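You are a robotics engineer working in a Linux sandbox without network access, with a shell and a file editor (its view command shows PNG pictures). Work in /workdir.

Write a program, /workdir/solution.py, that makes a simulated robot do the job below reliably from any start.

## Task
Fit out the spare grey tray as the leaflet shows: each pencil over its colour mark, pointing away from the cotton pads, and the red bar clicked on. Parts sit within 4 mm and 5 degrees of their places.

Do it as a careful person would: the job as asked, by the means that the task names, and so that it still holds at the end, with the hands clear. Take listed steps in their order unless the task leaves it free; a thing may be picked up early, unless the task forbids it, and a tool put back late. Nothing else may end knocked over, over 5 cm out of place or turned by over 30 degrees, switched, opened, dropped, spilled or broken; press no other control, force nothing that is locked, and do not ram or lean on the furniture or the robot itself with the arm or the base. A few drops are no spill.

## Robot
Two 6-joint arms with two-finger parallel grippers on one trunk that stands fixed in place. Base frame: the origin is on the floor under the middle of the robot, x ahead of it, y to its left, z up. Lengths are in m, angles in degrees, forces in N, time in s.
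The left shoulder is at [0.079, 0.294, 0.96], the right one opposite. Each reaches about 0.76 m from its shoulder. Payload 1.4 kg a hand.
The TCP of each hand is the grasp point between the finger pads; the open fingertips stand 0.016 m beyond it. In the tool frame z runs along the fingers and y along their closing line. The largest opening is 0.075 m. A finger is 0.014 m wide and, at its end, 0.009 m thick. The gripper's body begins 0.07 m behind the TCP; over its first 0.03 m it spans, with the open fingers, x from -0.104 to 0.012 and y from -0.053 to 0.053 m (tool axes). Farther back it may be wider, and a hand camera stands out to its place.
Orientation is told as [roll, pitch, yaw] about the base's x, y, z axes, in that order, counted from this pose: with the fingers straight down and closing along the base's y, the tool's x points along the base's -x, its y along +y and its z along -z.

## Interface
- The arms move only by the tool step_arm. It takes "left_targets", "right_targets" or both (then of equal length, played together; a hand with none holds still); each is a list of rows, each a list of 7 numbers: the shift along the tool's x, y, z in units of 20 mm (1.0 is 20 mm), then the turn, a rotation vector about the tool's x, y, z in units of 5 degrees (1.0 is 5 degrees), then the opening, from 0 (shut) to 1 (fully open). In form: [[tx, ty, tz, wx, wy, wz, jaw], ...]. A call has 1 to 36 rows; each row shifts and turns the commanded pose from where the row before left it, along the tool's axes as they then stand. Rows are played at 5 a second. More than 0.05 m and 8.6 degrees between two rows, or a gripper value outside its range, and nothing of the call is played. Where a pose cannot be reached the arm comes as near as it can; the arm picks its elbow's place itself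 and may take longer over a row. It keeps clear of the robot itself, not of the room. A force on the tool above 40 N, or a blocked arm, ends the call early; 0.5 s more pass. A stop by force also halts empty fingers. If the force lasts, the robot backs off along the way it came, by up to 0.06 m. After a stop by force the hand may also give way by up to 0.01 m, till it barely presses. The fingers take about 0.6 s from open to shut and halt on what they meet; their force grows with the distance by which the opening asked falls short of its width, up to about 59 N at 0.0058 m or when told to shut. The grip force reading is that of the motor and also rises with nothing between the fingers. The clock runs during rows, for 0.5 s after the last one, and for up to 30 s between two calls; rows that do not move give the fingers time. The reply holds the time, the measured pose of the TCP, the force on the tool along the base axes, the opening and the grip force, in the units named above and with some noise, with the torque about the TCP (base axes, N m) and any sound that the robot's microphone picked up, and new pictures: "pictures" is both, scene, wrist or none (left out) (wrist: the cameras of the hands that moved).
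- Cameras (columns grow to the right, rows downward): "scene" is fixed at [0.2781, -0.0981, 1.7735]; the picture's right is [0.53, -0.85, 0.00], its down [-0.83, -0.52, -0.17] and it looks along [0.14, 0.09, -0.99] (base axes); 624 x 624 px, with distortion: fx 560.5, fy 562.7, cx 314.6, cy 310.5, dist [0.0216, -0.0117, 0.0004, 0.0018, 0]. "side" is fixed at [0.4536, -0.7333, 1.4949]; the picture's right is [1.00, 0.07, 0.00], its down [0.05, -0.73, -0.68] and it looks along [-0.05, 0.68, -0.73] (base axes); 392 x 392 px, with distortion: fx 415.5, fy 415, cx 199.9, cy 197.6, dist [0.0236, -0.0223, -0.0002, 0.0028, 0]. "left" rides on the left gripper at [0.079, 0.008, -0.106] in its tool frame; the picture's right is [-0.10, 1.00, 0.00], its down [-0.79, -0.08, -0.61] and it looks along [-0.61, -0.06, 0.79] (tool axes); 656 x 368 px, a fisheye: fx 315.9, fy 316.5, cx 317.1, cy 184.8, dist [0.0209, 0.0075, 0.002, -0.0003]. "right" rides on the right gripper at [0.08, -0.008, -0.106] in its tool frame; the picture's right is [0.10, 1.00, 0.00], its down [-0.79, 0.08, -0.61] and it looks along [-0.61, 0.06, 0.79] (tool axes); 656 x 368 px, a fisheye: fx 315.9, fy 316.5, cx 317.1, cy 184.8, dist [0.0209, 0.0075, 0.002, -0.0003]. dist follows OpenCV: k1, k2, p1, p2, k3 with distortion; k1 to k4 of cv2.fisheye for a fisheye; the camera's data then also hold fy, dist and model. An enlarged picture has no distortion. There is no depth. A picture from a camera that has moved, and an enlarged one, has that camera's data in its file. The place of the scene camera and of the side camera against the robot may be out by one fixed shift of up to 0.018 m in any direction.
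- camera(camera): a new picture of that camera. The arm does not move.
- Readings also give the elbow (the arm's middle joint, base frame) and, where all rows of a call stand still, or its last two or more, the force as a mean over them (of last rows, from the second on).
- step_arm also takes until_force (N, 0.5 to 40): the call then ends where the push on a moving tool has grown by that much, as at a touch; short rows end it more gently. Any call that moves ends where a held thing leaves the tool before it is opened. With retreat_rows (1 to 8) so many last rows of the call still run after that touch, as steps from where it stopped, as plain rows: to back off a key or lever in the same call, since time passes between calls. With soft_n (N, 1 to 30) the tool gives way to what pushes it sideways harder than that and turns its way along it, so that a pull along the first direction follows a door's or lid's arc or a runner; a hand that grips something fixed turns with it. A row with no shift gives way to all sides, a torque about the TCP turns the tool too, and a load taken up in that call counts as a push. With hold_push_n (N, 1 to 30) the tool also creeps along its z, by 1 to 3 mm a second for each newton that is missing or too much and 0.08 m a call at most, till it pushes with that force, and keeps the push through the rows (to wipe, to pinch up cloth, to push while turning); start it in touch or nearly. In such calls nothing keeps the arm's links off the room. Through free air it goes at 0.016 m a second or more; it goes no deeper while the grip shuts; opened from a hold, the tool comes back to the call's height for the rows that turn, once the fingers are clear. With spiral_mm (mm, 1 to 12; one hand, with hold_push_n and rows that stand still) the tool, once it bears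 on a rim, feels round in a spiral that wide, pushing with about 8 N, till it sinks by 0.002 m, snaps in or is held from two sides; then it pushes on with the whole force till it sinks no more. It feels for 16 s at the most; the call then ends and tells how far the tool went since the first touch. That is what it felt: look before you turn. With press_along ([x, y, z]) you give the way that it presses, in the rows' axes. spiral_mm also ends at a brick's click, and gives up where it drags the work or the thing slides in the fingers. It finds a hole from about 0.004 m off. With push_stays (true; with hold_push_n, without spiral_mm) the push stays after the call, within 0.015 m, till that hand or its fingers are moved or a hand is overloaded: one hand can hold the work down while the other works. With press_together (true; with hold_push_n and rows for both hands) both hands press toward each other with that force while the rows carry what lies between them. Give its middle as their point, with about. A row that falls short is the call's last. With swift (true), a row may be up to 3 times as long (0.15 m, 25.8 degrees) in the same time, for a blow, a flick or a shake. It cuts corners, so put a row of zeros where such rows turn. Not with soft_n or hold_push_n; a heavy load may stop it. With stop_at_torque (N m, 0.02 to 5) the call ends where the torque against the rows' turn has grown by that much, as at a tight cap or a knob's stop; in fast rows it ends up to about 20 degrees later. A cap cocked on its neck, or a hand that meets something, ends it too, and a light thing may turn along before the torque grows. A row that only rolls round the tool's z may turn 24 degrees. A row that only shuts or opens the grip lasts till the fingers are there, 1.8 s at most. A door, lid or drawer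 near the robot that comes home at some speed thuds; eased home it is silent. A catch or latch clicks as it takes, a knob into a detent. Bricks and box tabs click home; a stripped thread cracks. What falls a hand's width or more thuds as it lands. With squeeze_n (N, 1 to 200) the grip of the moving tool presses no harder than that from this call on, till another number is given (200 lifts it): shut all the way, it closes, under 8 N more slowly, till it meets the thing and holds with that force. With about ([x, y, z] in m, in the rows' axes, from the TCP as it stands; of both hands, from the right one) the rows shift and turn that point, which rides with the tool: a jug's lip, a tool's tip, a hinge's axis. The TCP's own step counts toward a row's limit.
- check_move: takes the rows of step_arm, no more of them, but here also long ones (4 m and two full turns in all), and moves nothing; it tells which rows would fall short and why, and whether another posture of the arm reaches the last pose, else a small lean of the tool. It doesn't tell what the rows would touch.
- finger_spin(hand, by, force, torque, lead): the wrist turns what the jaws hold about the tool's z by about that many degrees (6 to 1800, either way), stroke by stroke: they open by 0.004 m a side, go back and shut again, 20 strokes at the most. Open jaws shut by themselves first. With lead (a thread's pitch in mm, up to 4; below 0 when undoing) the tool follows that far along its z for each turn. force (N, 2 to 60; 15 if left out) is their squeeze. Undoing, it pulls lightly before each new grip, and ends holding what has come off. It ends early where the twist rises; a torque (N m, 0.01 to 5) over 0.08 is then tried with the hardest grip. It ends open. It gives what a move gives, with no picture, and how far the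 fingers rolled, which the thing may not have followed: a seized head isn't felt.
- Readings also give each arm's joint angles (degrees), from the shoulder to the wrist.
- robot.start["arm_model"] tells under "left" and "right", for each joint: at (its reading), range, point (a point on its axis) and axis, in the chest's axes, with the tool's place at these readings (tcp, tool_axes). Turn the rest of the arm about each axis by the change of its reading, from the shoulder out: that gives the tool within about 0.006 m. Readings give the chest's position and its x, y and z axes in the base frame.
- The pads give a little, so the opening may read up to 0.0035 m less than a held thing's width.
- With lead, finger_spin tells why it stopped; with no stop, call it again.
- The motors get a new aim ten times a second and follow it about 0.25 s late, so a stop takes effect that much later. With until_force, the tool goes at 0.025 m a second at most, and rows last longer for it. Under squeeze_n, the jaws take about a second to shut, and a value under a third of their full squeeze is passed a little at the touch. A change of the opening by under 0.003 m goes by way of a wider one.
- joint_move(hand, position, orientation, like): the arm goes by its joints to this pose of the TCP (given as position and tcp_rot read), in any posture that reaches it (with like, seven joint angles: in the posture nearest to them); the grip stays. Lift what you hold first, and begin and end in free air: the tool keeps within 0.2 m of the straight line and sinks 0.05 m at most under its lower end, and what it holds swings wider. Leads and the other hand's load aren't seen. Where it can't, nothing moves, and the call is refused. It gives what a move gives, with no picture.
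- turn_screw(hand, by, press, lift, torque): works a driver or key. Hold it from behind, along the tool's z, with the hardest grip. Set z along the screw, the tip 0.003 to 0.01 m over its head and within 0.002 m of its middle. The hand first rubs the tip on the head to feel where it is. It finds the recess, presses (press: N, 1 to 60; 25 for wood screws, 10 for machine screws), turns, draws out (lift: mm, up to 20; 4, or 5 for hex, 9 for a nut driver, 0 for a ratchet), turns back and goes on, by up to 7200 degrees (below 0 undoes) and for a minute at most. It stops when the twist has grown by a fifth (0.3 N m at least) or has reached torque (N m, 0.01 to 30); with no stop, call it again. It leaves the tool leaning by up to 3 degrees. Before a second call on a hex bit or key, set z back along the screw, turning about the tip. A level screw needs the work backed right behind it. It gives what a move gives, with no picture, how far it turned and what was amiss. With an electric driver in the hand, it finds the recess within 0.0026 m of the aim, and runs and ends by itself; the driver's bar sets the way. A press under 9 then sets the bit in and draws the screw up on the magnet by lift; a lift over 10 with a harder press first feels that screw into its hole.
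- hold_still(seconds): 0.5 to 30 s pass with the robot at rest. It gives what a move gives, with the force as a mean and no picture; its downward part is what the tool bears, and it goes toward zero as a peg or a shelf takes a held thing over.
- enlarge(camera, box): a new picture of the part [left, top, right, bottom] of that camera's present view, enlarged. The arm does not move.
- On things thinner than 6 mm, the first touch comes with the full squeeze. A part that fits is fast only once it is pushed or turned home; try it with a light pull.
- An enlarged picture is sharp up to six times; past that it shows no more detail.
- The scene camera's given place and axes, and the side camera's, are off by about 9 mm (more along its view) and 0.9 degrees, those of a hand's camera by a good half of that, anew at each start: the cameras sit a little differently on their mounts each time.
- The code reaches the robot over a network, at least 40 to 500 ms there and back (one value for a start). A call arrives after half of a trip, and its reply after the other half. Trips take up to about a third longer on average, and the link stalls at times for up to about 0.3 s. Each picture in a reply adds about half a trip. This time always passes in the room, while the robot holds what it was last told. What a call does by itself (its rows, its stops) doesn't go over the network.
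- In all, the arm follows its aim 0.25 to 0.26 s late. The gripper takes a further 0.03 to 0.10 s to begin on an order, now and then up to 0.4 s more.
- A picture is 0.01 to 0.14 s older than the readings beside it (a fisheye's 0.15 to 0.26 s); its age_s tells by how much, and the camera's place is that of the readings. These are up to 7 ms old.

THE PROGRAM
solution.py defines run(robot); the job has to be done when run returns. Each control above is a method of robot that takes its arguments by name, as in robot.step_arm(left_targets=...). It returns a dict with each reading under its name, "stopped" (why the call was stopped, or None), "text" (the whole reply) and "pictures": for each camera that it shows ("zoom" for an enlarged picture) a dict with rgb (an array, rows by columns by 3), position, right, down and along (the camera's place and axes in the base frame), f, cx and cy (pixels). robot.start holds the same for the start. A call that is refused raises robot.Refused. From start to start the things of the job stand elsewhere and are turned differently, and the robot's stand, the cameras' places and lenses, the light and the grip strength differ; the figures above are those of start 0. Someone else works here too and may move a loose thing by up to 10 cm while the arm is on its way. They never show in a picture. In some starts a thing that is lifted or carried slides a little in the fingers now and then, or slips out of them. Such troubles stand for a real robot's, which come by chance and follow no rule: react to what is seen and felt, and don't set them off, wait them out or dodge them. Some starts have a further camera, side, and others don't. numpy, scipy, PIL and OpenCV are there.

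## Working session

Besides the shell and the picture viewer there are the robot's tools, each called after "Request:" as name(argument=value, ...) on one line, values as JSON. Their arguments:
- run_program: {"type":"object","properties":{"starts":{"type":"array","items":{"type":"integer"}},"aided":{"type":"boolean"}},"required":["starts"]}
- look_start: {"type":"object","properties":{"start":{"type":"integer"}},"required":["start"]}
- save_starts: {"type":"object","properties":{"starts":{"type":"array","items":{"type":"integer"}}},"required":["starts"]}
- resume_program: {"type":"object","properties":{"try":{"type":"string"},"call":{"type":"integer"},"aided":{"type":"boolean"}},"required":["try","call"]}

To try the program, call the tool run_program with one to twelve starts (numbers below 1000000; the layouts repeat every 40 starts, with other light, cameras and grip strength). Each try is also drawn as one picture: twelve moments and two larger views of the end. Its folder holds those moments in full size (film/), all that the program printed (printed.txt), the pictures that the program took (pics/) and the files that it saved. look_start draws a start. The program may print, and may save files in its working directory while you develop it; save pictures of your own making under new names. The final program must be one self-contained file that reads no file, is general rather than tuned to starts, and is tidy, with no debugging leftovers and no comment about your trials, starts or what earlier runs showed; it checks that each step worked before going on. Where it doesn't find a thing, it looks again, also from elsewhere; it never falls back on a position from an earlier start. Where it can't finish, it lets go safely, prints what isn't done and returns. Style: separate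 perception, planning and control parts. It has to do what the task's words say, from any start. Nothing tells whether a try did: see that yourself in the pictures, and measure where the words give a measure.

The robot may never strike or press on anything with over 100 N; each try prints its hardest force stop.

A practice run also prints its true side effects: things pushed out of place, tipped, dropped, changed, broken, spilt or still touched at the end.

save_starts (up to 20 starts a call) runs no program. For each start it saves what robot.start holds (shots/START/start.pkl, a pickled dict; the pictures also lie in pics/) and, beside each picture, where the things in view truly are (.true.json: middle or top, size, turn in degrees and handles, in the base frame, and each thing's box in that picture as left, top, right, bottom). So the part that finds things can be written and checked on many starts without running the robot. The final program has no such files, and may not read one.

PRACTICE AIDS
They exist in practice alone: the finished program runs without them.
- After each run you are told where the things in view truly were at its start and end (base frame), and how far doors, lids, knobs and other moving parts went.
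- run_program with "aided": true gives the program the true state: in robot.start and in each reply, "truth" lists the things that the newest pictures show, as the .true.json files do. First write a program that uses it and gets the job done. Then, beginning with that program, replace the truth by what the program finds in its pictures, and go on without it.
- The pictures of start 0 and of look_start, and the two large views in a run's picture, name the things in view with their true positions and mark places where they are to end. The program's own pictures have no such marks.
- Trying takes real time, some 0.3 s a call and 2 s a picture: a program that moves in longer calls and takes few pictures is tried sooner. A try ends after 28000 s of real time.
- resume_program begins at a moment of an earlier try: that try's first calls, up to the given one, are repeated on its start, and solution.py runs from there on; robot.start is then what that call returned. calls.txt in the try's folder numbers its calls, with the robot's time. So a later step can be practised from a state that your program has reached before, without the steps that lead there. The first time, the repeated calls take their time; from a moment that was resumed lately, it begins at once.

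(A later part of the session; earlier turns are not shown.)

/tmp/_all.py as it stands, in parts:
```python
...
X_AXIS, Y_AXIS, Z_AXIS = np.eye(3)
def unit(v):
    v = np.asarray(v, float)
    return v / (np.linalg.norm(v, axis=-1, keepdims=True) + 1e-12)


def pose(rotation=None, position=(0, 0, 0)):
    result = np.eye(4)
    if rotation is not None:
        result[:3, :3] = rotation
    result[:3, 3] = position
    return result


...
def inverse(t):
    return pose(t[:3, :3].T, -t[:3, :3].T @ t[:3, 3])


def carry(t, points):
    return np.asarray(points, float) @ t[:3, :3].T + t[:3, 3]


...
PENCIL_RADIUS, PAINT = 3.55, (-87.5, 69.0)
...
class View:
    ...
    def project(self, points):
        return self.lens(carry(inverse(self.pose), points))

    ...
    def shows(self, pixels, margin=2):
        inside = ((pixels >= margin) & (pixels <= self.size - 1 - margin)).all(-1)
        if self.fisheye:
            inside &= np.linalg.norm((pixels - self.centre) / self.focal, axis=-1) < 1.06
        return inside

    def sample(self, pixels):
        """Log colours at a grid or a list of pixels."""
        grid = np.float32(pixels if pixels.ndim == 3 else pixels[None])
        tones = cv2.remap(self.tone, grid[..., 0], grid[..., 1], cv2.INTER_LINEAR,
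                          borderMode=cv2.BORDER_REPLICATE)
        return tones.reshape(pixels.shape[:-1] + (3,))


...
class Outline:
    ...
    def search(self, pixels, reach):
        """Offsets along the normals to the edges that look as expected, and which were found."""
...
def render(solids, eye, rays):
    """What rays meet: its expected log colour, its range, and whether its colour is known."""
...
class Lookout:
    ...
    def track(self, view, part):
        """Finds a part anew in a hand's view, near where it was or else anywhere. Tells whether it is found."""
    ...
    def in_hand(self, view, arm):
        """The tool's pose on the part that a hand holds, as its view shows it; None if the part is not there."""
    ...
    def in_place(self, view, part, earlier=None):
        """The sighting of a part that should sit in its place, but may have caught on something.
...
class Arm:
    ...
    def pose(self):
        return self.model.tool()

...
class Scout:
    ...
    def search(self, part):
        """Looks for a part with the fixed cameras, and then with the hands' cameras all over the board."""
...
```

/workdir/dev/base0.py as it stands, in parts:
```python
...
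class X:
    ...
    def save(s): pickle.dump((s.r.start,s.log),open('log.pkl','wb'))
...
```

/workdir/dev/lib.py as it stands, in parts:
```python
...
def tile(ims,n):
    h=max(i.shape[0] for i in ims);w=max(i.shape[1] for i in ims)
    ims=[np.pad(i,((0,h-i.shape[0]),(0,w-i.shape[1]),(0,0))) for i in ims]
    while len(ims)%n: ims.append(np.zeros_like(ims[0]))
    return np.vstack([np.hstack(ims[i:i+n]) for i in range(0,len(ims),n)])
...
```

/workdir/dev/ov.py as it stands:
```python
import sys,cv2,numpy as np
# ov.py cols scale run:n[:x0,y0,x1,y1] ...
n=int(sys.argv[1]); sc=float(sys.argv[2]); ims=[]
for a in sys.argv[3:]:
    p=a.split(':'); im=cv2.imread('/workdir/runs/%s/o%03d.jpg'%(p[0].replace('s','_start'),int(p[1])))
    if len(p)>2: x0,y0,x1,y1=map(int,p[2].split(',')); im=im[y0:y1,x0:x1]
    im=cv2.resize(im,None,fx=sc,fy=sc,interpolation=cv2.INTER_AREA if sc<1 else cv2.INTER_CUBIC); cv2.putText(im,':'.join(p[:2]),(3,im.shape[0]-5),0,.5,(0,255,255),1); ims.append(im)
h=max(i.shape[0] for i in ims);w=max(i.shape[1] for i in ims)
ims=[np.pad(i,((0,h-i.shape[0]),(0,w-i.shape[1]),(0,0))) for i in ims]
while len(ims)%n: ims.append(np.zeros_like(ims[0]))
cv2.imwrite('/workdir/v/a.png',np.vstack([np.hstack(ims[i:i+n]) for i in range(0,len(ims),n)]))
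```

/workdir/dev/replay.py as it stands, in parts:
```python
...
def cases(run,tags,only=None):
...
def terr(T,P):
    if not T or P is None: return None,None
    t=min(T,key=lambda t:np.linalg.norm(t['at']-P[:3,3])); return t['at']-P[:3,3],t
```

```bash
cd /workdir; cat dev/t55.py; cat dev/t25.py; cat dev/plib.py; cat dev/sum.sh
```

```text
exec(open('/workdir/dev/plib.py').read())
W,M,O=setup(14)
for p in W.parts[:10]: p.pose=p.goal
p=W.parts[10]; print(p.name)
for dx in (0,-7,-14,-20):
  for h in M:
    M[h].begin(shift(*(O+(dx,0,0)))); st=np.zeros((6,6)); st[2]=(0.8,0.7,-0.4,3,-0.9,-0.4); M[h]._set(st)
  P=Planner(W,M,p); k=P.plan(); o=k and P.onward(k.grasp)
  print(dx,k and (round(k.cost,1),desc(W,p,k.grasp),step_of(inverse(p.goal)@o.place),o.final))
  g=[g for g in P.grasps(np.eye(4)) if g.hand=='left' and abs(g.hold[0,2])<.01 and abs(abs(g.hold[0,3])-26.5)<1]
  for roll in (14,-14,26,-26,36,-36):
    for q in g[:4]:
      t=p.goal@turn(X_AXIS,roll)@q.hold; pts=np.vstack(hand_points(15))
      m=np.minimum(margins(M['left'],t,pts),margins(M['left'],shift(z=HOVER)@t,pts))
      if m[0]>0 and m[1]>0 and dx in(0,-14): print('  ',roll,desc(W,p,q),q.hold[0,0],m,[round(crowding(P.obstacles,shift(z=l)@t,11),1) for l in (0,2.5,5,8,11,15)])
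exec(open('/workdir/dev/plib.py').read())
def gd(g): return g.hand[0]+'%d'%np.degrees(np.arccos(-g.hold[:3,2]@g.face[:3,2]))+':'
for s in map(int,sys.argv[1:]):
    W,M,O=setup(s); out=[]; T0=time.time()
    for p in W.parts:
        txt=''
        if p.kind=='pencil' and os.environ.get('NOP'): p.pose=p.goal; continue
        for leg in range(3):
            P=Planner(W,M,p); k=P.plan()
            if k is None: txt+='NOPLAN'; break
            if isinstance(k,Drag):
                txt+='D%.0f(%d,%d)'%(k.cost,*k.shifts[-1,:2])+gd(k.grasp); p.pose=W.resting(p,shift(*k.shifts[-1])@levelled(p.pose)); continue
            o=P.onward(k.grasp); sw=step_of(inverse(k.grasp.face)@inverse(p.pose)@k.tool@inverse(k.grasp.hold)@k.grasp.face)
            txt+="%.0f"%k.cost+"r%.0f"%sw[3]*bool(abs(sw[3])>15 and p.kind!="pencil")+"k%.0f"%sw[5]*bool(abs(sw[5])>5)
            if isinstance(o,Handover): txt+='H'; o=P.onward(o.grasp)
            if o.final:
                d=step_of(inverse(p.goal)@o.place); lift=(o.place-p.goal)[2,3]
                lift=carry(o.place,p.points)[:,2].min()-carry(p.goal,p.points)[:,2].min(); pit=np.degrees(np.arcsin(o.place[2,0])); txt+='^%.0f'%lift*bool(lift>.3 and p.kind!='pencil')+'p%.0f'%pit*bool(abs(pit)>1)
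                break
            txt+='S'; p.pose=o.place
        p.pose=p.goal; out.append(p.name[:2]+txt)
    print(s,O[:2].round(),' '.join(out),'%.0fs'%(time.time()-T0),flush=True)
exec(open('/workdir/dev/lib.py').read())
def desc(W,p,g):
    h=g.hold; tip=carry(h,(0,0,16)); sg=1 if h[0,0]>0 else -1
    return '%s off%+d lean%+d'%(g.hand[0],tip[0]*sg,-np.degrees(np.arcsin(h[0,2]))*sg)
def setup(s):
    d,T=start(s); O=np.r_[tray_xy(T),748]; W=World(); M={}
    for h in('left','right'):
        K=Kinematics(d,h); M[h]=HandModel(K,shift(79,8,-106),K.solve(tool_reading(d,h))); M[h].begin(shift(*O))
    rests=[t for t in T if tname(t)=='rest']
    for p in W.parts:
        if p.kind=='pencil': p.pose=shift(RACK_X[RACK.index(p.material)],RACK_Y,RACK_Z)@turn(Z_AXIS,90 if p.material in('turquoise','orange') else -90); continue
        t=rests.pop() if p.material=='rest' else [t for t in T if tname(t)==p.material][0]
        p.pose=W.resting(p,tpose(t,O)@turn(X_AXIS,90 if t['tilt']>60 else 0))
    return W,M,O
#!/bin/bash
# sum.sh run : short report per start
for d in runs/$1_start*; do echo "## $d $(grep -c . $d/out.txt) $(tail -1 $d/out.txt)"; grep -E "PRINT|CRASH|STOPPED|HANDOVER|SLIDE|ERR|EXTRA|Error" $d/out.txt | cut -c1-${2:-130} | head -${3:-14}; done
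```

```bash
cd /workdir; sed -n 444,497p runs/036_start25/out.txt | cut -c1-150; sed -n 575,607p runs/036_start25/out.txt | cut -c1-150
```

```text
[470 1203] ===== orange pencil r1935 (407.5 -97.0 750.0) (421.4 -96.3 751.1)
[470 1203]   plan 2.5 l tip(-26.5 0.0 -3.1) z(1.7 0.0 -9.8) w7.1 open 23 swing (-13.0 0.0 0.0)
[472 1214]  look l 0.92 450  (-0.1 -0.9 0.4) open 74.9
[472 1214]   track orange pencil sh 0.99 n 73 g 0.67 d (0.2 -0.6 0.0 -0.0 -0.1 -0.2)   TRUE-est (0.1 0.4 0.9) tilt 0 h8
[472 1214]   plan 2.5 l tip(-26.5 0.0 -3.1) z(1.7 0.0 -9.8) w7.1 open 23 swing (-13.0 0.0 0.0)
[473 1220]    jaw 23.1 -> 22.7 0.0 (1.0 -0.1 2.7)
[475 1224]    creep (2.4 0.8 -0.3 0.0 -0.1 0.1) F (-2.2 0.3 0.1)
[476 1224]    creep (0.9 0.3 -3.0 -0.0 -0.0 0.3) F (1.1 0.5 -0.1)
[477 1225]    creep (0.1 0.3 -1.5 0.1 0.1 -0.3) F (1.7 -1.4 0.0)
[478 1226]    creep (-0.8 1.6 -1.0 0.1 0.4 0.2) F (3.2 -1.4 -1.7)
[479 1229]    jaw 0.0 -> 5.8 25.1 (0.6 -0.2 0.6)
[480 1230]    creep (1.0 0.1 0.0 -0.0 -0.1 0.1) F (0.0 0.1 -1.5)
[483 1239]  look l 0.82 583  (1.6 0.6 0.3) open 5.8
[483 1239]   in_hand orange pencil sh 0.70 n 32 g 0.62 d (-0.7 0.1 0.1 0.0 0.3 0.2)   TRUE-est (1.0 0.3 -0.1) tilt 25 h11
[483 1239]   lower (0.0 0.0 8.0 14.0 0.0 0.0)
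[485 1242]    creep (1.2 0.4 -0.2 -0.0 0.1 0.1) F (3.4 -4.8 -1.0)
[486 1244]    creep (0.1 0.8 -2.1 0.3 0.2 0.0) F (-0.3 0.4 0.4)
[487 1245]    creep (1.0 -0.0 -1.7 0.0 0.0 0.1) F (1.7 -2.0 -0.4)
[488 1246]    creep (1.5 0.8 0.1 -0.1 -0.0 0.2) F (2.3 -4.6 -0.4)
[489 1247]    creep (0.6 1.0 -0.4 0.0 0.0 0.1) F (0.9 -1.3 0.3)
[490 1248]  look l 0.80 650  (0.4 -0.6 -0.4) open 5.8
[490 1248]   in_hand orange pencil sh 1.00 n 47 g 0.66 d (-0.3 -0.1 0.3 -0.0 0.4 -0.1)   TRUE-est (0.8 1.3 0.7) tilt 24 h10
[491 1250]    jaw 11.1 -> 11.1 0.1 (0.1 -0.0 0.2)
[492 1251]    creep (1.3 -0.7 1.3 -0.3 -0.2 0.1) F (0.4 -0.4 -0.6)
[495 1255]  look l 0.90 671  (0.4 0.4 -0.5) open 74.9
[495 1255]   in_place orange pencil sh 1.00 n 68 g 0.71 d (-0.7 0.1 0.0 -0.0 0.2 0.1)   TRUE-est (0.7 1.3 0.3) tilt 23 h10
[495 1255]   SEEN orange pencil True (-0.7 0.1 0.0 -0.0 0.2 0.1) TRUE (0.8 2.0 0.3) tilt 23 h10
[495 1255] ===== red pencil r2003 (408.6 -96.0 751.0) (421.4 -96.3 751.1)
[495 1255]   plan 5.2 l tip(-13.2 0.0 -1.9) z(4.7 0.0 -8.8) w7.1 open 23 swing (0.0 0.0 0.0)
[497 1274]  look l 0.90 618  (0.1 0.1 0.8) open 74.9
[497 1274]   track red pencil sh 0.98 n 58 g 0.57 d (1.3 -0.6 0.0 0.0 -0.1 0.1)   TRUE-est (1.4 2.8 1.0) tilt 0 h8
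[497 1274]   plan 5.2 l tip(-13.2 0.0 -1.9) z(4.7 0.0 -8.8) w7.1 open 23 swing (0.0 0.0 0.0)
[498 1291]    jaw 23.1 -> 22.9 0.0 (1.2 0.6 0.3)
[500 1294]    creep (0.3 0.0 0.3 0.1 -0.2 -0.0) F (-1.3 1.0 1.0)
[501 1296]    jaw 0.0 -> 6.0 25.2 (-0.0 0.1 -0.8)
[502 1298]    creep (0.9 0.3 -0.8 0.0 0.0 0.0) F (1.6 -0.6 -1.5)
[505 1304]  look l 0.89 613  (0.7 -0.2 0.5) open 6.0
[505 1304]   in_hand red pencil sh 0.77 n 37 g 0.35 d (-5.4 0.0 0.5 -0.0 0.5 0.0)   TRUE-est (0.6 -2.5 1.4) tilt 15 h9
[505 1304]   lower (0.0 0.0 15.0 -14.0 0.0 0.0)
[507 1308]    creep (-0.8 2.0 -3.2 0.2 0.2 -0.0) F (-0.1 -1.0 0.6)
[508 1309]    creep (-0.5 2.3 -1.6 0.4 0.1 0.0) F (0.5 -1.6 0.1)
[509 1309]    creep (-0.3 0.7 1.6 0.1 0.2 0.1) F (2.5 -1.9 -0.4)
[510 1311]    creep (-0.7 1.1 -1.3 0.4 0.3 0.0) F (0.7 -0.6 0.3)
[511 1312]  look l 0.84 627  (0.2 0.0 0.8) open 6.0
[511 1312]   in_hand red pencil sh 0.93 n 40 g 0.43 d (-3.5 -0.2 2.6 -0.1 3.2 -0.5)   TRUE-est (1.4 -5.7 -1.7) tilt 15 h10
[512 1314]    creep (0.8 -0.4 2.7 -0.1 -0.3 0.1) F (2.9 -2.8 -1.1)
[513 1315]    creep (0.5 -0.8 0.8 -0.2 -0.4 0.0) F (-3.1 3.5 0.6)
[514 1317]    jaw 11.1 -> 11.3 0.0 (3.0 -1.2 4.0)
[515 1318]    creep (1.6 -1.9 4.7 -0.4 -0.4 -0.1) F (0.6 -0.8 0.2)
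[518 1322]  look l 0.84 493  (-0.3 -0.0 0.4) open 74.9
[518 1322]   in_place red pencil sh 0.86 n 31 g 0.49 d (0.7 0.2 0.1 -0.0 -0.4 0.1)   TRUE-est (1.0 -6.3 5.2) tilt 17 h21
[520 1328]  look l 0.83 703  (1.1 1.7 -1.2) open 74.9
[520 1328]   in_place red pencil sh 0.88 n 74 g 0.53 d (-1.9 0.4 0.0 0.0 0.1 0.4)   TRUE-est (0.8 -8.9 5.3) tilt 17 h21
[520 1328]   SEEN red pencil True (-1.9 0.4 0.0 -0.0 0.1 0.4) TRUE (1.2 -7.0 5.3) tilt 17 h21
[594 1487] ===== review
[596 1493]  look r 0.87 1084  (-0.0 1.0 -0.2) open 74.8
[596 1493]   in_place pink pencil sh 1.00 n 61 g 0.78 d (1.5 0.5 0.0 0.1 0.1 -0.1)   TRUE-est (0.2 0.5 0.3) tilt 23 h10
[596 1493]   in_place purple pencil sh 0.94 n 63 g 0.66 d (0.2 -0.1 0.0 0.0 -0.0 0.1)   TRUE-est (0.4 1.2 0.3) tilt 23 h10
[596 1493]   in_place blue pencil sh 1.00 n 65 g 0.73 d (-0.4 0.2 0.0 -0.0 0.0 -0.1)   TRUE-est (0.5 0.6 0.3) tilt 52 h10
[596 1493]   in_place turquoise pencil sh 1.00 n 68 g 0.66 d (0.9 0.3 0.0 -0.1 0.0 -0.1)   TRUE-est (-0.0 0.9 0.3) tilt 37 h10
[596 1493]   in_place green pencil sh 1.00 n 69 g 0.58 d (-1.7 0.1 0.0 -0.0 0.0 -0.1)   TRUE-est (0.7 0.3 0.3) tilt 22 h10
[596 1493]   in_place yellow pencil sh 0.99 n 70 g 0.76 d (0.0 0.1 0.0 0.0 0.0 -0.1)   TRUE-est (0.2 0.0 0.3) tilt 8 h8
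[596 1493]   in_place orange pencil sh 1.00 n 62 g 0.78 d (0.8 0.0 0.0 0.1 -0.0 -0.2)   TRUE-est (0.7 -0.2 0.3) tilt 92 h8
[596 1493]   in_place red pencil sh 0.98 n 46 g 0.62 d (8.2 2.3 0.0 0.0 -0.2 1.9)   TRUE-est (-1.1 1.2 5.3) tilt 18 h21
[598 1498]  look r 0.84 1006  (0.2 0.0 -0.1) open 74.8
[598 1498]   in_place red pencil sh 0.95 n 71 g 0.67 d (9.7 4.2 0.3 0.0 -0.6 3.2)   TRUE-est (-2.9 2.7 5.0) tilt 18 h21
[598 1498]   SEEN red pencil False (9.7 4.2 0.3 0.0 -0.6 3.2) TRUE (1.2 -7.0 5.3) tilt 18 h21
[600 1502]  look r 0.86 693  (1.3 0.6 0.4) open 74.8
[600 1502]   in_place cotton pads sh 0.84 n 57 g 0.80 d (-2.2 0.8 0.0 -0.4 2.5 -0.9)   TRUE-est (0.3 1.2 -0.3) tilt 0 h25
[600 1502]   in_place green eraser sh 0.96 n 25 g 0.79 d (-0.2 -0.1 0.0 0.0 2.0 -0.2)   TRUE-est (0.2 0.6 -0.3) tilt 0 h15
[600 1502]   in_place pink eraser sh 0.84 n 31 g 0.86 d (0.8 -0.2 0.0 -0.9 0.9 0.5)   TRUE-est (0.2 0.7 -0.3) tilt 0 h15
[600 1502] ===== red pencil r2340 (411.7 -93.5 750.3) (420.8 -96.2 749.7)
[600 1502]   plan None
[600 1502] PRINT red pencil: no hand can take it where it lies
[600 1502]   free_hands
[600 1502] ===== red pencil r2690 (411.7 -93.5 750.3) (420.8 -96.2 749.7)
[600 1502]   SEARCH red pencil
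[609 1540] survey scene (398.4 -98.7 744.2 -0.5 0.8 0.2)
[609 1540]   located red pencil (-52.5 -66.1 24.0 -3.4 -3.4 -89.0) False
[612 1553]  look r 0.86 1044  (-0.8 0.8 -0.7) open 74.8
[614 1559]  look r 0.85 769  (0.4 0.4 0.0) open 74.8
[614 1559]   track red pencil sh 0.98 n 55 g 0.73 d (-0.1 -0.6 -0.0 -0.0 -0.1 -0.2)   TRUE-est (0.0 1.0 1.0) tilt 18 h21
[614 1559]   STUDY red pencil True (-53.1 -66.0 24.3 -3.3 -3.4 -89.1) TRUE-est (0.1 1.0 0.7) tilt 18 h21
[616 1565]  look r 0.85 1015  (0.3 -0.3 -0.2) open 74.8
[616 1565]   in_place red pencil sh 0.95 n 69 g 0.62 d (9.6 4.2 0.3 0.0 -0.7 3.2)   TRUE-est (-3.0 2.6 5.0) tilt 18 h21
[616 1565]   SEEN red pencil False (9.6 4.2 0.3 0.0 -0.7 3.2) TRUE (1.2 -7.0 5.3) tilt 18 h21
[616 1565]   plan None
```

```bash
cd /workdir; python dev/ov.py 2 0.9 036s25:505 036s25:511 036s25:518 036s25:520
```

```text
(no output)
```

View /workdir/v/a.png

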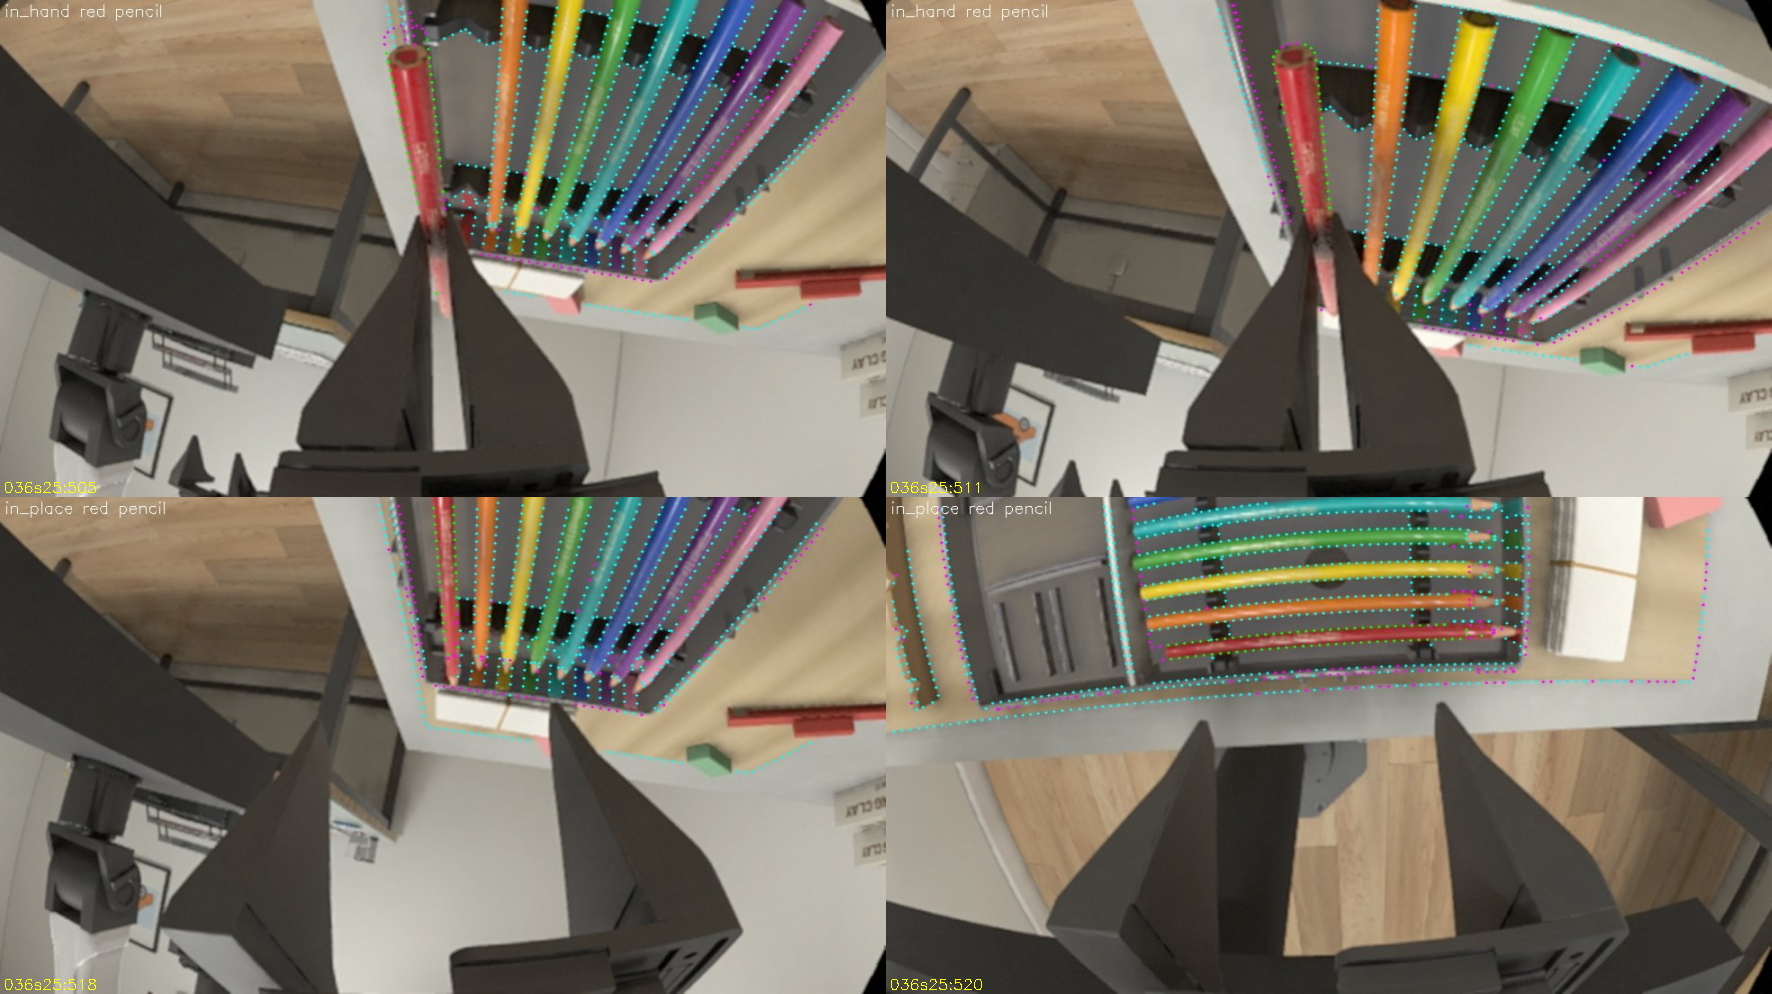

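```bash
cd /workdir; cat dev/replay.py; cat dev/lib.py | head -40; ls runs | tr '\n' ' ' | cut -c1-3000; cat src/31_fit.py | sed -n 1,164p
```

```text
exec(open('/workdir/dev/rlib.py').read())
import types
TN={'red':'carmine','orange':'tangerine','yellow':'lemon','green':'leaf','turquoise':'turquoise','blue':'cobalt','purple':'plum','pink':'blush','divider':'divider','rest':'rest','pads':'cotton','green eraser':'green block','pink eraser':'pink block','bar':'clip bar'}
def f1(v): return '('+' '.join('%.1f'%x for x in v)+')'
def cases(run,tags,only=None):
    run=run.replace('s','_start'); R=load(run); S=pickle.load(open(f'/workdir/runs/{run}/sights.pkl','rb'))
    o=[np.array(t['centre'])*1000-[175,120,13] for t in R[0][2].get('truth',[]) if t['name']=='tray divider']
    tray={}; last=None
    for i,(n,k,x) in enumerate(R):
        for q in x.get('truth') or []:
            if q['name']=='spare grey tray': last=np.r_[np.array(q['centre'][:2])*1000,748]
        tray[i]=last
    for s in S:
        o=[tray[s['n']]]
        if s['tag'] not in tags or (only and s['n'] not in only): continue
        W=World()
        for p,(a,b,c) in zip(W.parts,s['parts']): p.pose,p.seated,p.fitted=a,b,c
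        x=R[s['n']][2]; v=View(pic(x['pictures'][s['hand']])); v.pose=s['pose']; v.hand=placed(hand_mask(s['opening']),s['tool'])
        L=Lookout.__new__(Lookout); L.world=W; part=W.parts[s['part']]
        T=[dict(t,at=np.array(t['centre'])*1000-o[0]) for t in x.get('truth',[]) if TN[part.material] in t['name']]
        arm=types.SimpleNamespace(part=part,pose=s['tool'],opening=s['opening'],grasp=Grasp(s['hand'],s.get('hold'),0,0,None))
        yield s,v,L,part,arm,T
def terr(T,P):
    if not T or P is None: return None,None
    t=min(T,key=lambda t:np.linalg.norm(t['at']-P[:3,3])); return t['at']-P[:3,3],t
import glob,pickle,json,os,sys
from PIL import Image
_src=''.join(open(f).read()+'\n\n' for f in sorted(glob.glob('/workdir/src/*.py')))
open('/tmp/_all.py','w').write(_src)
exec(compile(_src,'/tmp/_all.py','exec'))
np.set_printoptions(precision=2,suppress=True,linewidth=170)
def save(name,im): Image.fromarray(np.ascontiguousarray(im)).save('/workdir/v/'+name+'.png')
def start(s):
    d=pickle.load(open(f'/workdir/shots/{s}/start.pkl','rb'))
    t={}
    for f in glob.glob(f'/workdir/shots/{s}/pics/*.true.json'):
        for x in json.load(open(f))['things']: t[(x['name'],tuple(x['centre']))]=x
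    return d,list(t.values())
def tray_xy(things):
    for x in things:
        if x['name']=='tray divider': return np.array(x['centre'][:2])*1000-[175,120]
def tile(ims,n):
    h=max(i.shape[0] for i in ims);w=max(i.shape[1] for i in ims)
    ims=[np.pad(i,((0,h-i.shape[0]),(0,w-i.shape[1]),(0,0))) for i in ims]
    while len(ims)%n: ims.append(np.zeros_like(ims[0]))
    return np.vstack([np.hstack(ims[i:i+n]) for i in range(0,len(ims),n)])
def planeview(v,o,eu,ev,ur,vr,s,grid=10,gain=1.0):
    """rectify on plane o+u*eu+v*ev; u to the right, v upward"""
    us=np.arange(ur[0],ur[1],1/s); vs=np.arange(vr[1],vr[0],-1/s)
    P=np.array(o,float)+us[None,:,None]*np.array(eu)+vs[:,None,None]*np.array(ev)
    px=v.project(P).astype(np.float32)
    im=cv2.remap(v.rgb,px[...,0],px[...,1],cv2.INTER_CUBIC)
    im=np.clip(im*gain,0,255).astype(np.uint8)
    if grid:
        for u in np.arange(np.ceil(ur[0]/grid)*grid,ur[1],grid):
            c=int(round((u-ur[0])*s)); im[::6,min(c,im.shape[1]-1)]=(0,255,255); cv2.putText(im,'%g'%u,(c+1,10),0,.35,(255,255,255),1)
        for w in np.arange(np.ceil(vr[0]/grid)*grid,vr[1],grid):
            r=int(round((vr[1]-w)*s)); im[min(r,im.shape[0]-1),::6]=(0,255,255); cv2.putText(im,'%g'%w,(0,r-1),0,.35,(255,255,255),1)
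    return im
import time
def show(view,fits,scale=1,gamma=.8,cam=False):
    im=np.clip((view.rgb/255.)**gamma*255,0,255).astype(np.uint8)
    im=cv2.resize(im,None,fx=scale,fy=scale,interpolation=cv2.INTER_CUBIC)
    for f in fits:
        P=np.eye(4) if hasattr(f,'fit') else f.pose
002_start0 004_start0 005_start14 005_start5 006_start0 007_start0 008_start3 008_start8 009_start10 009_start17 009_start2 009_start7 010_start0 011_start0 011_start3 012_start0 012_start3 013_start0 014_start0 015_start0 016_start0 016_start3 017_start0 018_start0 018_start1 018_start3 018_start4 019_start0 019_start1 019_start2 019_start3 019_start5 019_start6 020_start1 020_start10 020_start2 020_start3 020_start5 020_start7 020_start8 020_start9 021_start0 022_start1 022_start10 022_start12 022_start14 022_start2 022_start3 022_start5 022_start7 022_start8 022_start9 023_start9 024_start14 024_start2 024_start5 024_start9 025_start2 026_start2 027_start7 028_start9 029_start12 029_start14 029_start2 029_start20 029_start21 029_start22 029_start23 029_start24 029_start3 029_start5 029_start7 029_start8 031_start24 032_start12 032_start14 032_start20 032_start21 032_start23 032_start24 032_start25 032_start26 032_start27 032_start28 032_start29 032_start8 033_start14 034_start12 034_start14 034_start25 034_start26 034_start8 035_start14 036_start14 036_start2 036_start25 036_start7 
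def tone_of(materials, normals):
    """The expected log colour of faces, up to the picture's own brightness and cast."""
    return np.array([TONES[m] for m in materials]) - SIDE_SHADE * (1 - normals[:, 2:].clip(0, 1))


def shade_split(tones):
    """Log colours as two hue values and a brightness that counts for less."""
    r, g, b = np.moveaxis(tones, -1, 0)
    return np.stack([(r - g) * 0.7, (r + g - 2 * b) * 0.41, (r + g + b) * 0.2], -1)


class Outline:
    """Points on those edges of a body at which a view should show a change of colour or shade."""

    def __init__(self, view, solids, body_pose, scenery, spacing=6.0):
        body = placed(solids, body_pose)
        eye = view.pose[:3, 3]
        points, tangents, inward, owners = self._edge_points(view, body, eye, spacing)
        pixels = view.project(points)
        along = unit(view.project(points + 0.2 * tangents) - pixels)
        normals = along[:, ::-1] * [1, -1]
        normals *= -np.sign(((view.project(points + 0.2 * inward) - pixels) * normals).sum(1))[:, None]

        everything = body + list(scenery)
        names = np.array([s.material for s in everything] + [UNKNOWN])
        probes = pixels + np.array([-0.5, -1.6, 0.6, 2.0])[:, None, None] * normals
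        index, ranges, faces = cast(everything, eye, view.rays(probes.reshape(-1, 2)))
        seen, ranges, faces = names[index].reshape(4, -1), ranges.reshape(4, -1), faces.reshape(4, -1, 3)
        own = np.linalg.norm(points - eye, axis=1)
        slack = 1.0 + 6 * own / view.focal[0]
        keep = ((seen[0] == names[owners]) & (seen[1] == seen[0]) & (seen[2] == seen[3])
                & (seen[0] != UNKNOWN) & (seen[2] != UNKNOWN)
                & ((seen[2] != seen[0]) | np.isin(seen[0], CREASED))
                & (np.abs(ranges[0] - own) < 3 * slack) & (ranges[2] > own - slack))
        contrast = np.zeros((len(points), 3))
        if keep.any():
            contrast[keep] = shade_split(tone_of(seen[3][keep], faces[3][keep])
                                         - tone_of(seen[1][keep], faces[1][keep]))
        keep &= np.linalg.norm(contrast, axis=1) > 0.11
        self.view, self.normals, self.contrast = view, normals[keep], contrast[keep]
        self.tolerance = 1.0 + 0.25 * view.focal[0] / own[keep]
        self.points, self.materials = carry(inverse(body_pose), points[keep]), seen[0][keep]
        self.faint = (seen[2] == seen[0])[keep]

    @staticmethod
    def _edge_points(view, body, eye, spacing):
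        """Evenly spaced points on outlines and creases, their tangents, and the way into a face."""
        rows = []
        for i, solid in enumerate(body):
            if len(solid.edges):
                facing = solid.planes[:, :3] @ eye + solid.planes[:, 3] > 0
                front = facing[solid.sides]
                light = solid.planes[solid.sides, 2].clip(0, 1)
                creases = front.all(1) & (np.ptp(light, axis=1) > 0.5)
                useful = (front.sum(1) == 1) | creases
                lit = solid.sides[np.arange(len(front)), (front * (1 + light)).argmax(1)]
                rows.append((solid.edges[useful], solid.middles[lit[useful]], np.full(useful.sum(), i)))
        edges, middles, owners = map(np.concatenate, zip(*rows))
        shares = np.linspace(0, 1, 13)
        spans = edges[:, 1] - edges[:, 0]
        track = view.project(edges[:, :1] + shares[:, None] * spans[:, None])
        run = np.linalg.norm(np.diff(track, axis=1), axis=2).clip(1e-6, 400)
        run = np.cumsum(np.pad(run, ((0, 0), (1, 0))), axis=1)
        which, places = [np.zeros(0, int)], [np.zeros(0)]
        for k in np.flatnonzero((run[:, -1] > 3) & view.shows(track, -60).any(1)):
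            count = max(1, int(run[k, -1] / spacing))
            places.append(np.interp((np.arange(count) + 0.5) / count * run[k, -1], run[k], shares))
            which.append(np.full(count, k))
        which, places = np.concatenate(which), np.concatenate(places)
        points = edges[which, 0] + places[:, None] * spans[which]
        inside = view.shows(view.project(points), 4)
        points, which = points[inside], which[inside]
        return points, unit(spans[which]), unit(middles[which] - points), owners[which]

    def search(self, pixels, reach):
        """Offsets along the normals to the edges that look as expected, and which were found."""
        steps = np.arange(-math.ceil(reach) - 3, math.ceil(reach) + 3.1, 0.5)
        along = self.normals[:, ::-1] * [1, -1]
        line = pixels[:, None] + steps[None, :, None] * self.normals[:, None]
        tones = sum(self.view.sample(line + k * along[:, None]) for k in (-1.2, 0, 1.2)) / 3
        before = (tones[:, 1:-11] + tones[:, 2:-10] + tones[:, 3:-9]) / 3
        after = (tones[:, 11:-1] + tones[:, 10:-2] + tones[:, 9:-3]) / 3
        change = shade_split(after - before)
        size = np.linalg.norm(self.contrast, axis=1)[:, None]
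        match = (change * self.contrast[:, None]).sum(2) / size
        stray = np.sqrt(np.maximum((change ** 2).sum(2) - match ** 2, 0))
        score = (np.minimum(match, size + 0.1 * match) - 0.25 * (match - 1.8 * size).clip(0, 2 * size)
                 - 0.5 * stray) / size
        rows = np.arange(len(pixels))
        best = (score * (1 - 0.3 * (steps[6:-6] / (reach + 1)) ** 2)).argmax(1)
        colours = np.exp(tones)
        direction = unit(np.exp(after[rows, best]) - np.exp(before[rows, best]))
        slope = ((colours[:, 2:] - colours[:, :-2]) * direction[:, None]).sum(2)
        window = best[:, None] + 5 + np.arange(-3, 4)
        peak = window[rows, slope[rows[:, None], window].argmax(1)]
        window = peak[:, None] + np.arange(-2, 3)
        weight = np.maximum(slope[rows[:, None], window] - 0.4 * slope[rows, peak][:, None], 0) + 1e-9
        offsets = (weight * steps[window + 1]).sum(1) / weight.sum(1)
        found = (score[rows, best] > np.minimum(0.22, 0.08 / size[:, 0])) & (match[rows, best] > 0.05)
        found &= self.view.shows(pixels, 3)
        return offsets, found


class Fit:
    """A body's pose fitted to its edges in some views.

    `spread` (6 x k) holds the small motions, in the body's frame, that the guess may be out by.
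    `share` is the part of the edge points that lie on an edge of the picture after the fit;
    a crease, which the light may hide, does not count against it.
    """

    def __init__(self, views, solids, guess, spread, scenery, reach):
        self.guess, self.spread, self.pose = guess, np.asarray(spread, float), guess
        self.state = np.zeros(self.spread.shape[1])
        self.information = np.eye(len(self.state))
        self.share, self.count, self.missed = 0.0, 0, 0
        drawn = None
        for limit in self._reaches(reach):
            if drawn is None or self._moved(drawn) > 1.5:
                self.outlines = [Outline(v, solids, self.pose, scenery) for v in views]
                self.outlines = [o for o in self.outlines if len(o.points)]
                drawn = self.pose
            if not self.outlines:
                return
            self._improve(limit)

    @staticmethod
    def _reaches(reach):
        while reach > 3:
            yield reach
            reach *= 0.6
        yield from (3, 2.5)

    def _moved(self, drawn):
        return np.percentile(np.linalg.norm(self._pixels(self.pose) - self._pixels(drawn), axis=1), 90)

    def _pixels(self, t):
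        return np.concatenate([o.view.project(carry(t, o.points)) for o in self.outlines])

    def _pose_at(self, state):
        return self.guess @ nudge(self.spread @ state)

    def _improve(self, reach):
        normals = np.concatenate([o.normals for o in self.outlines])
        pixels = self._pixels(self.pose)
        searches = [o.search(o.view.project(carry(self.pose, o.points)), reach) for o in self.outlines]
        offsets, found = map(np.concatenate, zip(*searches))
        slopes = np.stack([((self._pixels(self._pose_at(self.state + 0.01 * e)) - pixels)
                            * normals).sum(1) / 0.01 for e in np.eye(len(self.state))], 1)
        _, group, sizes = np.unique(np.concatenate([o.materials for o in self.outlines]),
                                    return_inverse=True, return_counts=True)
        trust = found / (1 + sizes[group] / 70) / (EDGE_NOISE + 0.15 * reach) ** 2
        step = np.zeros_like(self.state)
        for scale in np.geomspace(max(reach * 0.7, 1.0), max(reach * 0.25, 0.6), 6):
            weights = trust / (1 + ((offsets - slopes @ step) / scale) ** 2) ** 2
            self.information = slopes.T @ (weights[:, None] * slopes) + np.eye(len(step))
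            step = np.linalg.solve(self.information, slopes.T @ (weights * offsets) - self.state)
        self.state = self.state + step
        self.pose = self._pose_at(self.state)
        tolerance = np.concatenate([o.tolerance for o in self.outlines])
        self.matched = found & (np.abs(offsets - slopes @ step) < tolerance)
        self.count = self.matched.sum()
        self.missed = (~self.matched & ~np.concatenate([o.faint for o in self.outlines])).sum()
        self.share = self.count / max(self.count + self.missed, 1)
```

```bash
cd /workdir; cat > dev/q1.py <<'E'
import re,glob,numpy as np
rows=[]
for f in sorted(glob.glob('runs/03[2-9]_*/out.txt')+glob.glob('runs/029_*/out.txt')):
    lean=None;ih=[];tr=None
    for l in open(f):
        m=re.search(r'plan [\d.]+ (.) tip\((\S+) \S+ \S+\) z\((\S+) \S+ (\S+)\)',l) or re.search(r'pick [\d.]+ (.) tip\((\S+) \S+ \S+\) z\((\S+) \S+ (\S+)\)',l)
        if m: lean=(m[1],float(m[2]),round(np.degrees(np.arcsin(float(m[3])/10)))); ih=[]
        m=re.search(r'track \w+ pencil sh.*TRUE-est \((\S+) (\S+)',l)
        if m: tr=float(m[2])
        m=re.search(r'in_hand \w+ pencil sh (\S+).* d \((\S+) \S+ (\S+) \S+ (\S+) \S+\).*TRUE-est \((\S+) (\S+)',l)
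        if m: ih.append((float(m[2]),float(m[4]),float(m[6])))
        m=re.search(r'SEEN (\w+) pencil (\w+) \((\S+).*TRUE \((\S+) (\S+) (\S+)\)',l)
        if m and ih: rows.append((f[5:16],l.split()[0],m[1],lean,tr,ih,float(m[3]),float(m[5]),float(m[6]))); ih=[]
y=np.array([r[7] for r in rows]); print(len(y),'final y mean %.2f sd %.2f'%(y.mean(),y.std()),np.histogram(np.abs(y),[0,1,2,3,4,5,100])[0])
for L in sorted({r[3][2] for r in rows}):
    q=np.array([r[7] for r in rows if r[3][2]==L]); print(L,len(q),q.mean().round(1),q.std().round(1))
for r in rows:
    if abs(r[7])>2.4 or any(abs(a[0])>3 for a in r[5]): print(r)
E
python dev/q1.py
```

```text
217 final y mean 0.41 sd 2.93 [85 87 27  6  5  7]
-20 1 -1.0 0.0
-10 15 -0.2 1.9
0 124 0.4 1.4
10 66 0.9 4.7
20 9 -0.7 1.1
28 2 -4.5 2.5
('029_start12', '[264', 'orange', ('l', -26.5, 0), 0.8, [(-0.6, 0.1, 1.5), (0.1, 0.3, 1.2)], -4.8, 6.0, 0.3)
('029_start12', '[317', 'orange', ('r', 26.5, 10), -17.3, [(0.5, 0.1, 19.2), (17.9, 0.0, 36.8)], -46.6, 37.0, 8.3)
('029_start14', '[433', 'orange', ('l', -26.5, 0), -0.3, [(-1.7, 0.2, 1.0), (-0.2, 0.1, 0.7)], 4.3, -4.0, 0.3)
('029_start2/', '[199', 'purple', ('r', 26.5, -10), -0.8, [(0.5, 0.0, 0.4), (0.0, 0.0, -0.4)], -4.2, 4.0, 0.3)
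('029_start2/', '[240', 'blue', ('l', -26.5, 10), 0.2, [(0.6, -0.0, 1.0), (0.1, -0.1, 1.6)], -1.8, 3.0, 0.3)
('029_start22', '[238', 'yellow', ('l', -26.5, 0), 0.4, [(-0.0, 0.0, -0.6), (0.0, -0.2, 0.3)], -5.1, 5.0, 0.3)
('029_start3/', '[253', 'orange', ('l', -26.5, 0), -1.4, [(-0.0, 0.1, -0.6), (0.0, 0.0, -0.2)], -3.4, 4.0, 0.3)
('029_start5/', '[175', 'purple', ('l', -26.5, 10), 1.7, [(-0.2, 0.7, -0.0), (-0.1, 0.4, -0.2)], 6.4, -6.0, 4.3)
('029_start5/', '[318', 'red', ('l', -26.5, 20), 1.2, [(-3.2, 1.1, -2.6), (1.1, 2.1, -1.0)], 0.9, -1.0, 0.3)
('029_start7/', '[246', 'yellow', ('r', 26.5, -10), -0.6, [(0.7, 0.1, -0.3), (0.1, -0.1, -0.1)], 5.1, -5.0, 0.3)
('029_start8/', '[166', 'purple', ('l', -26.5, 0), 0.8, [(-0.1, 0.1, -0.4), (0.1, -0.1, 0.8)], -5.2, 6.0, 0.3)
('032_start14', '[169', 'pink', ('l', -26.5, 0), -0.6, [(0.3, 0.2, -0.0), (-0.2, -0.0, -0.3)], 3.2, -4.0, 0.3)
('032_start14', '[370', 'red', ('l', -39.8, 10), -0.5, [(-1.3, 0.1, 0.0), (-0.2, 0.7, -0.2)], -2.8, 3.0, 0.3)
('032_start23', '[179', 'blue', ('l', -26.5, 10), 0.2, [(1.3, 0.3, 1.8), (0.4, -0.1, 3.3)], -4.3, 4.0, 0.3)
('032_start23', '[271', 'yellow', ('l', -26.5, 0), 0.3, [(1.1, 0.3, -0.2), (-0.1, -0.1, -0.0)], -2.6, 3.0, 0.3)
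('032_start26', '[311', 'red', ('l', -13.2, 28), 3.6, [(-6.4, 0.2, -2.9), (1.3, 1.3, -0.9)], 0.5, -2.0, 0.3)
('036_start14', '[215', 'pink', ('l', -26.5, 0), 1.4, [(0.2, 0.4, 0.8), (-0.3, 0.0, 2.6)], -2.6, 3.0, 0.3)
('036_start2/', '[156', 'pink', ('l', -26.5, 10), 1.4, [(-0.6, 0.1, -0.3), (-0.3, 0.4, -0.0)], 1.4, -3.0, 0.3)
('036_start25', '[451', 'green', ('l', -26.5, 10), 1.4, [(0.9, -0.3, 1.6), (0.0, -0.1, 2.2)], -1.8, 3.0, 0.3)
('036_start25', '[520', 'red', ('l', -13.2, 28), 2.8, [(-5.4, 0.5, -2.5), (-3.5, 3.2, -5.7)], -1.9, -7.0, 5.3)
```

```bash
cd /workdir; cat > dev/q2.py <<'E'
exec(open('/workdir/dev/replay.py').read())
_pe=paint_end
def paint_end(*a):
    r=_pe(*a); print('    end',a[-1],r and np.round(r,2)); return r
for s,v,L,part,arm,T in cases('036s25',('in_place','in_hand','track'),(497,505,511,518,520)):
    print(s['n'],s['tag'])
    if s['tag']=='in_place': P=L.in_place(v,part).pose
    elif s['tag']=='in_hand': P=arm.pose@inverse(L.in_hand(v,arm))
    else: L.track(v,part); P=part.pose
    print('  ',terr(T,P)[0], carry(inverse(P),v.pose[:3,3]))
    if s['n'] in (520,505):
        px=v.project(carry(P,np.array([[-87.5,0,3.5],[69,0,3.5]])))
        ims=[cv2.resize(np.pad(v.rgb,((50,50),(50,50),(0,0)))[int(y)+10:int(y)+90,int(x)+10:int(x)+90],None,fx=6,fy=6,interpolation=cv2.INTER_CUBIC) for x,y in px]
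        for im in ims: cv2.circle(im,(243,243),3,(0,255,255),-1)
        globals().setdefault('IM',[]).extend(ims)
save('a',tile(IM,4))
E
python dev/q2.py
```

```text
497 track
    end -1 None
    end 1 [-0.03  6.2   0.74]
   [1.44 2.79 1.03] [-148.84   10.13  105.78]
505 in_hand
    end -1 [-5.79  0.78 -0.05]
    end 1 None
   [ 0.57 -2.55  1.42] [-133.03    5.05   58.01]
511 in_hand
    end -1 [-5.61  0.84 -0.82]
    end 1 None
   [ 1.36 -5.71 -1.7 ] [-132.48    3.98   48.01]
518 in_place
    end -1 None
    end 1 None
   [ 1.04 -6.35  5.19] [-128.71   22.86  120.76]
520 in_place
    end -1 [ 9.95  0.53 -0.66]
    end 1 [-0.54  0.44 -0.56]
   [ 0.81 -8.88  5.3 ] [  4.55  31.65 201.21]
```

View /workdir/v/a.png

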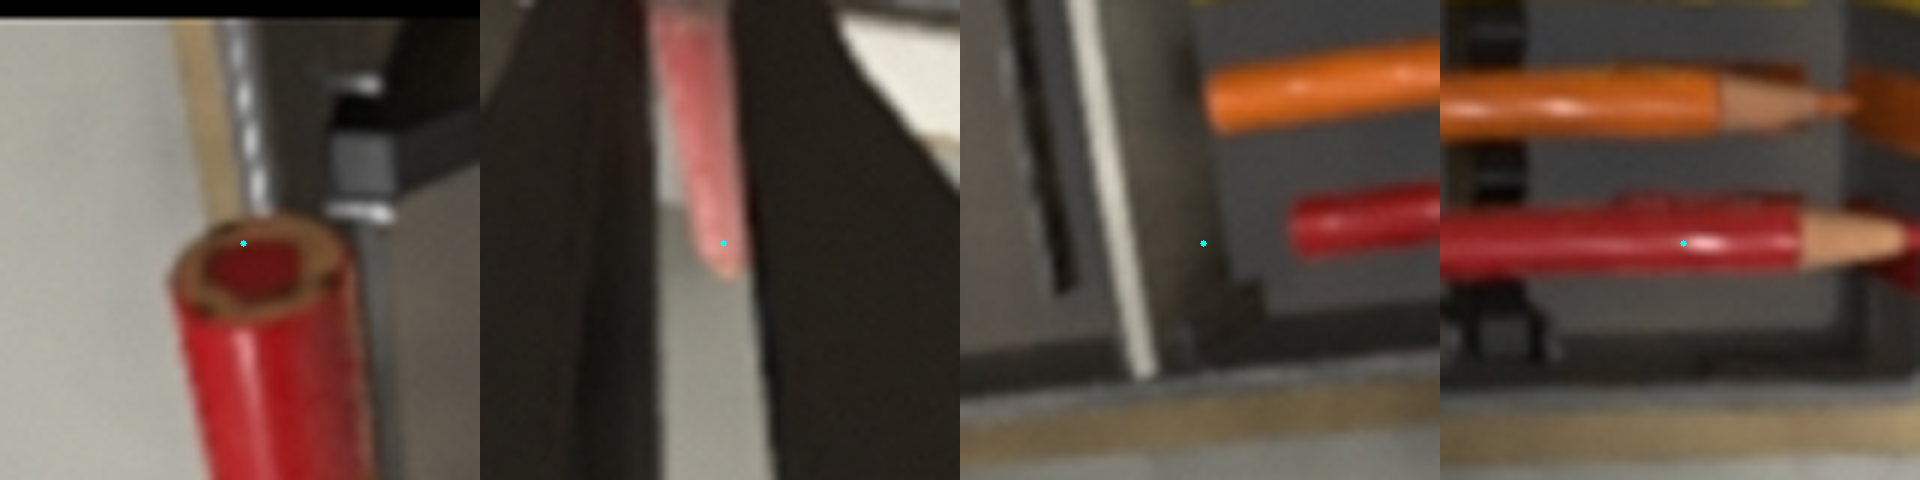

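```bash
cd /workdir; cat > dev/q3.py <<'E'
exec(open('/workdir/dev/replay.py').read())
# collect the arguments of along_paint once
out=[]
_ap=along_paint
def along_paint(view,part,t,scenery,tint,held):
    CUR.append((t,scenery,tint,held)); return _ap(view,part,t,scenery,tint,held)
for run in sys.argv[2:]:
    for s,v,L,part,arm,T in cases(run,('in_place','in_hand','track')):
        if part.kind!='pencil' or not T: continue
        CUR=[]
        if s['tag']=='in_place': L.in_place(v,part)
        elif s['tag']=='in_hand': L.in_hand(v,arm)
        elif part.pose is not None: L.track(v,part)
        if not CUR: continue
        t,scenery,tint,held=CUR[0]; e,tt=terr(T,t)
        if np.linalg.norm(e)>15: continue
        rec=dict(run=run,n=s['n'],tag=s['tag'],colour=part.material,true=e@t[:3,0],ends={})
        for side in(-1,1):
            step, eye = 0.25, v.pose[:3, 3]
            outward = np.arange(-30, 32, step)
            local_eye = carry(inverse(t), eye)
            facing = unit(local_eye * [0, 1, 1])
            line = (PAINT[side > 0] + side * outward)[:, None] * X_AXIS + PENCIL_RADIUS * facing
            points = carry(t, line + np.array([0, -1.0, 1.0])[:, None, None] * np.cross(X_AXIS, facing))
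            pixels = v.project(points)
            tones = v.sample(pixels).mean(0) - tint
            behind, ranges, known = render(scenery, eye, unit(points[0] - eye))
            shown = v.shows(pixels[0]) & (ranges > np.linalg.norm(points[0] - eye, axis=1) - 1)
            rec['ends'][side]=dict(tones=tones,behind=behind,known=known,shown=shown,pixels=pixels,line=line,local_eye=local_eye,facing=facing)
        out.append(rec)
pickle.dump(out,open(sys.argv[1],'wb')); print(len(out))
E
(time python dev/q3.py /tmp/p1.pkl 036s25 036s14 036s7 036s2 034s8 034s12 032s20 032s21 032s14 ) > /tmp/l1 2>&1 &
(time python dev/q3.py /tmp/p2.pkl 034s26 034s14 032s23 032s24 032s26 032s27 032s28 032s29 029s5 029s12 ) > /tmp/l2 2>&1; wait; cat /tmp/l1 /tmp/l2
```

```text
418

real	7m32.603s
user	7m11.273s
sys	0m4.544s
497

real	8m48.862s
user	8m21.512s
sys	0m4.995s
```

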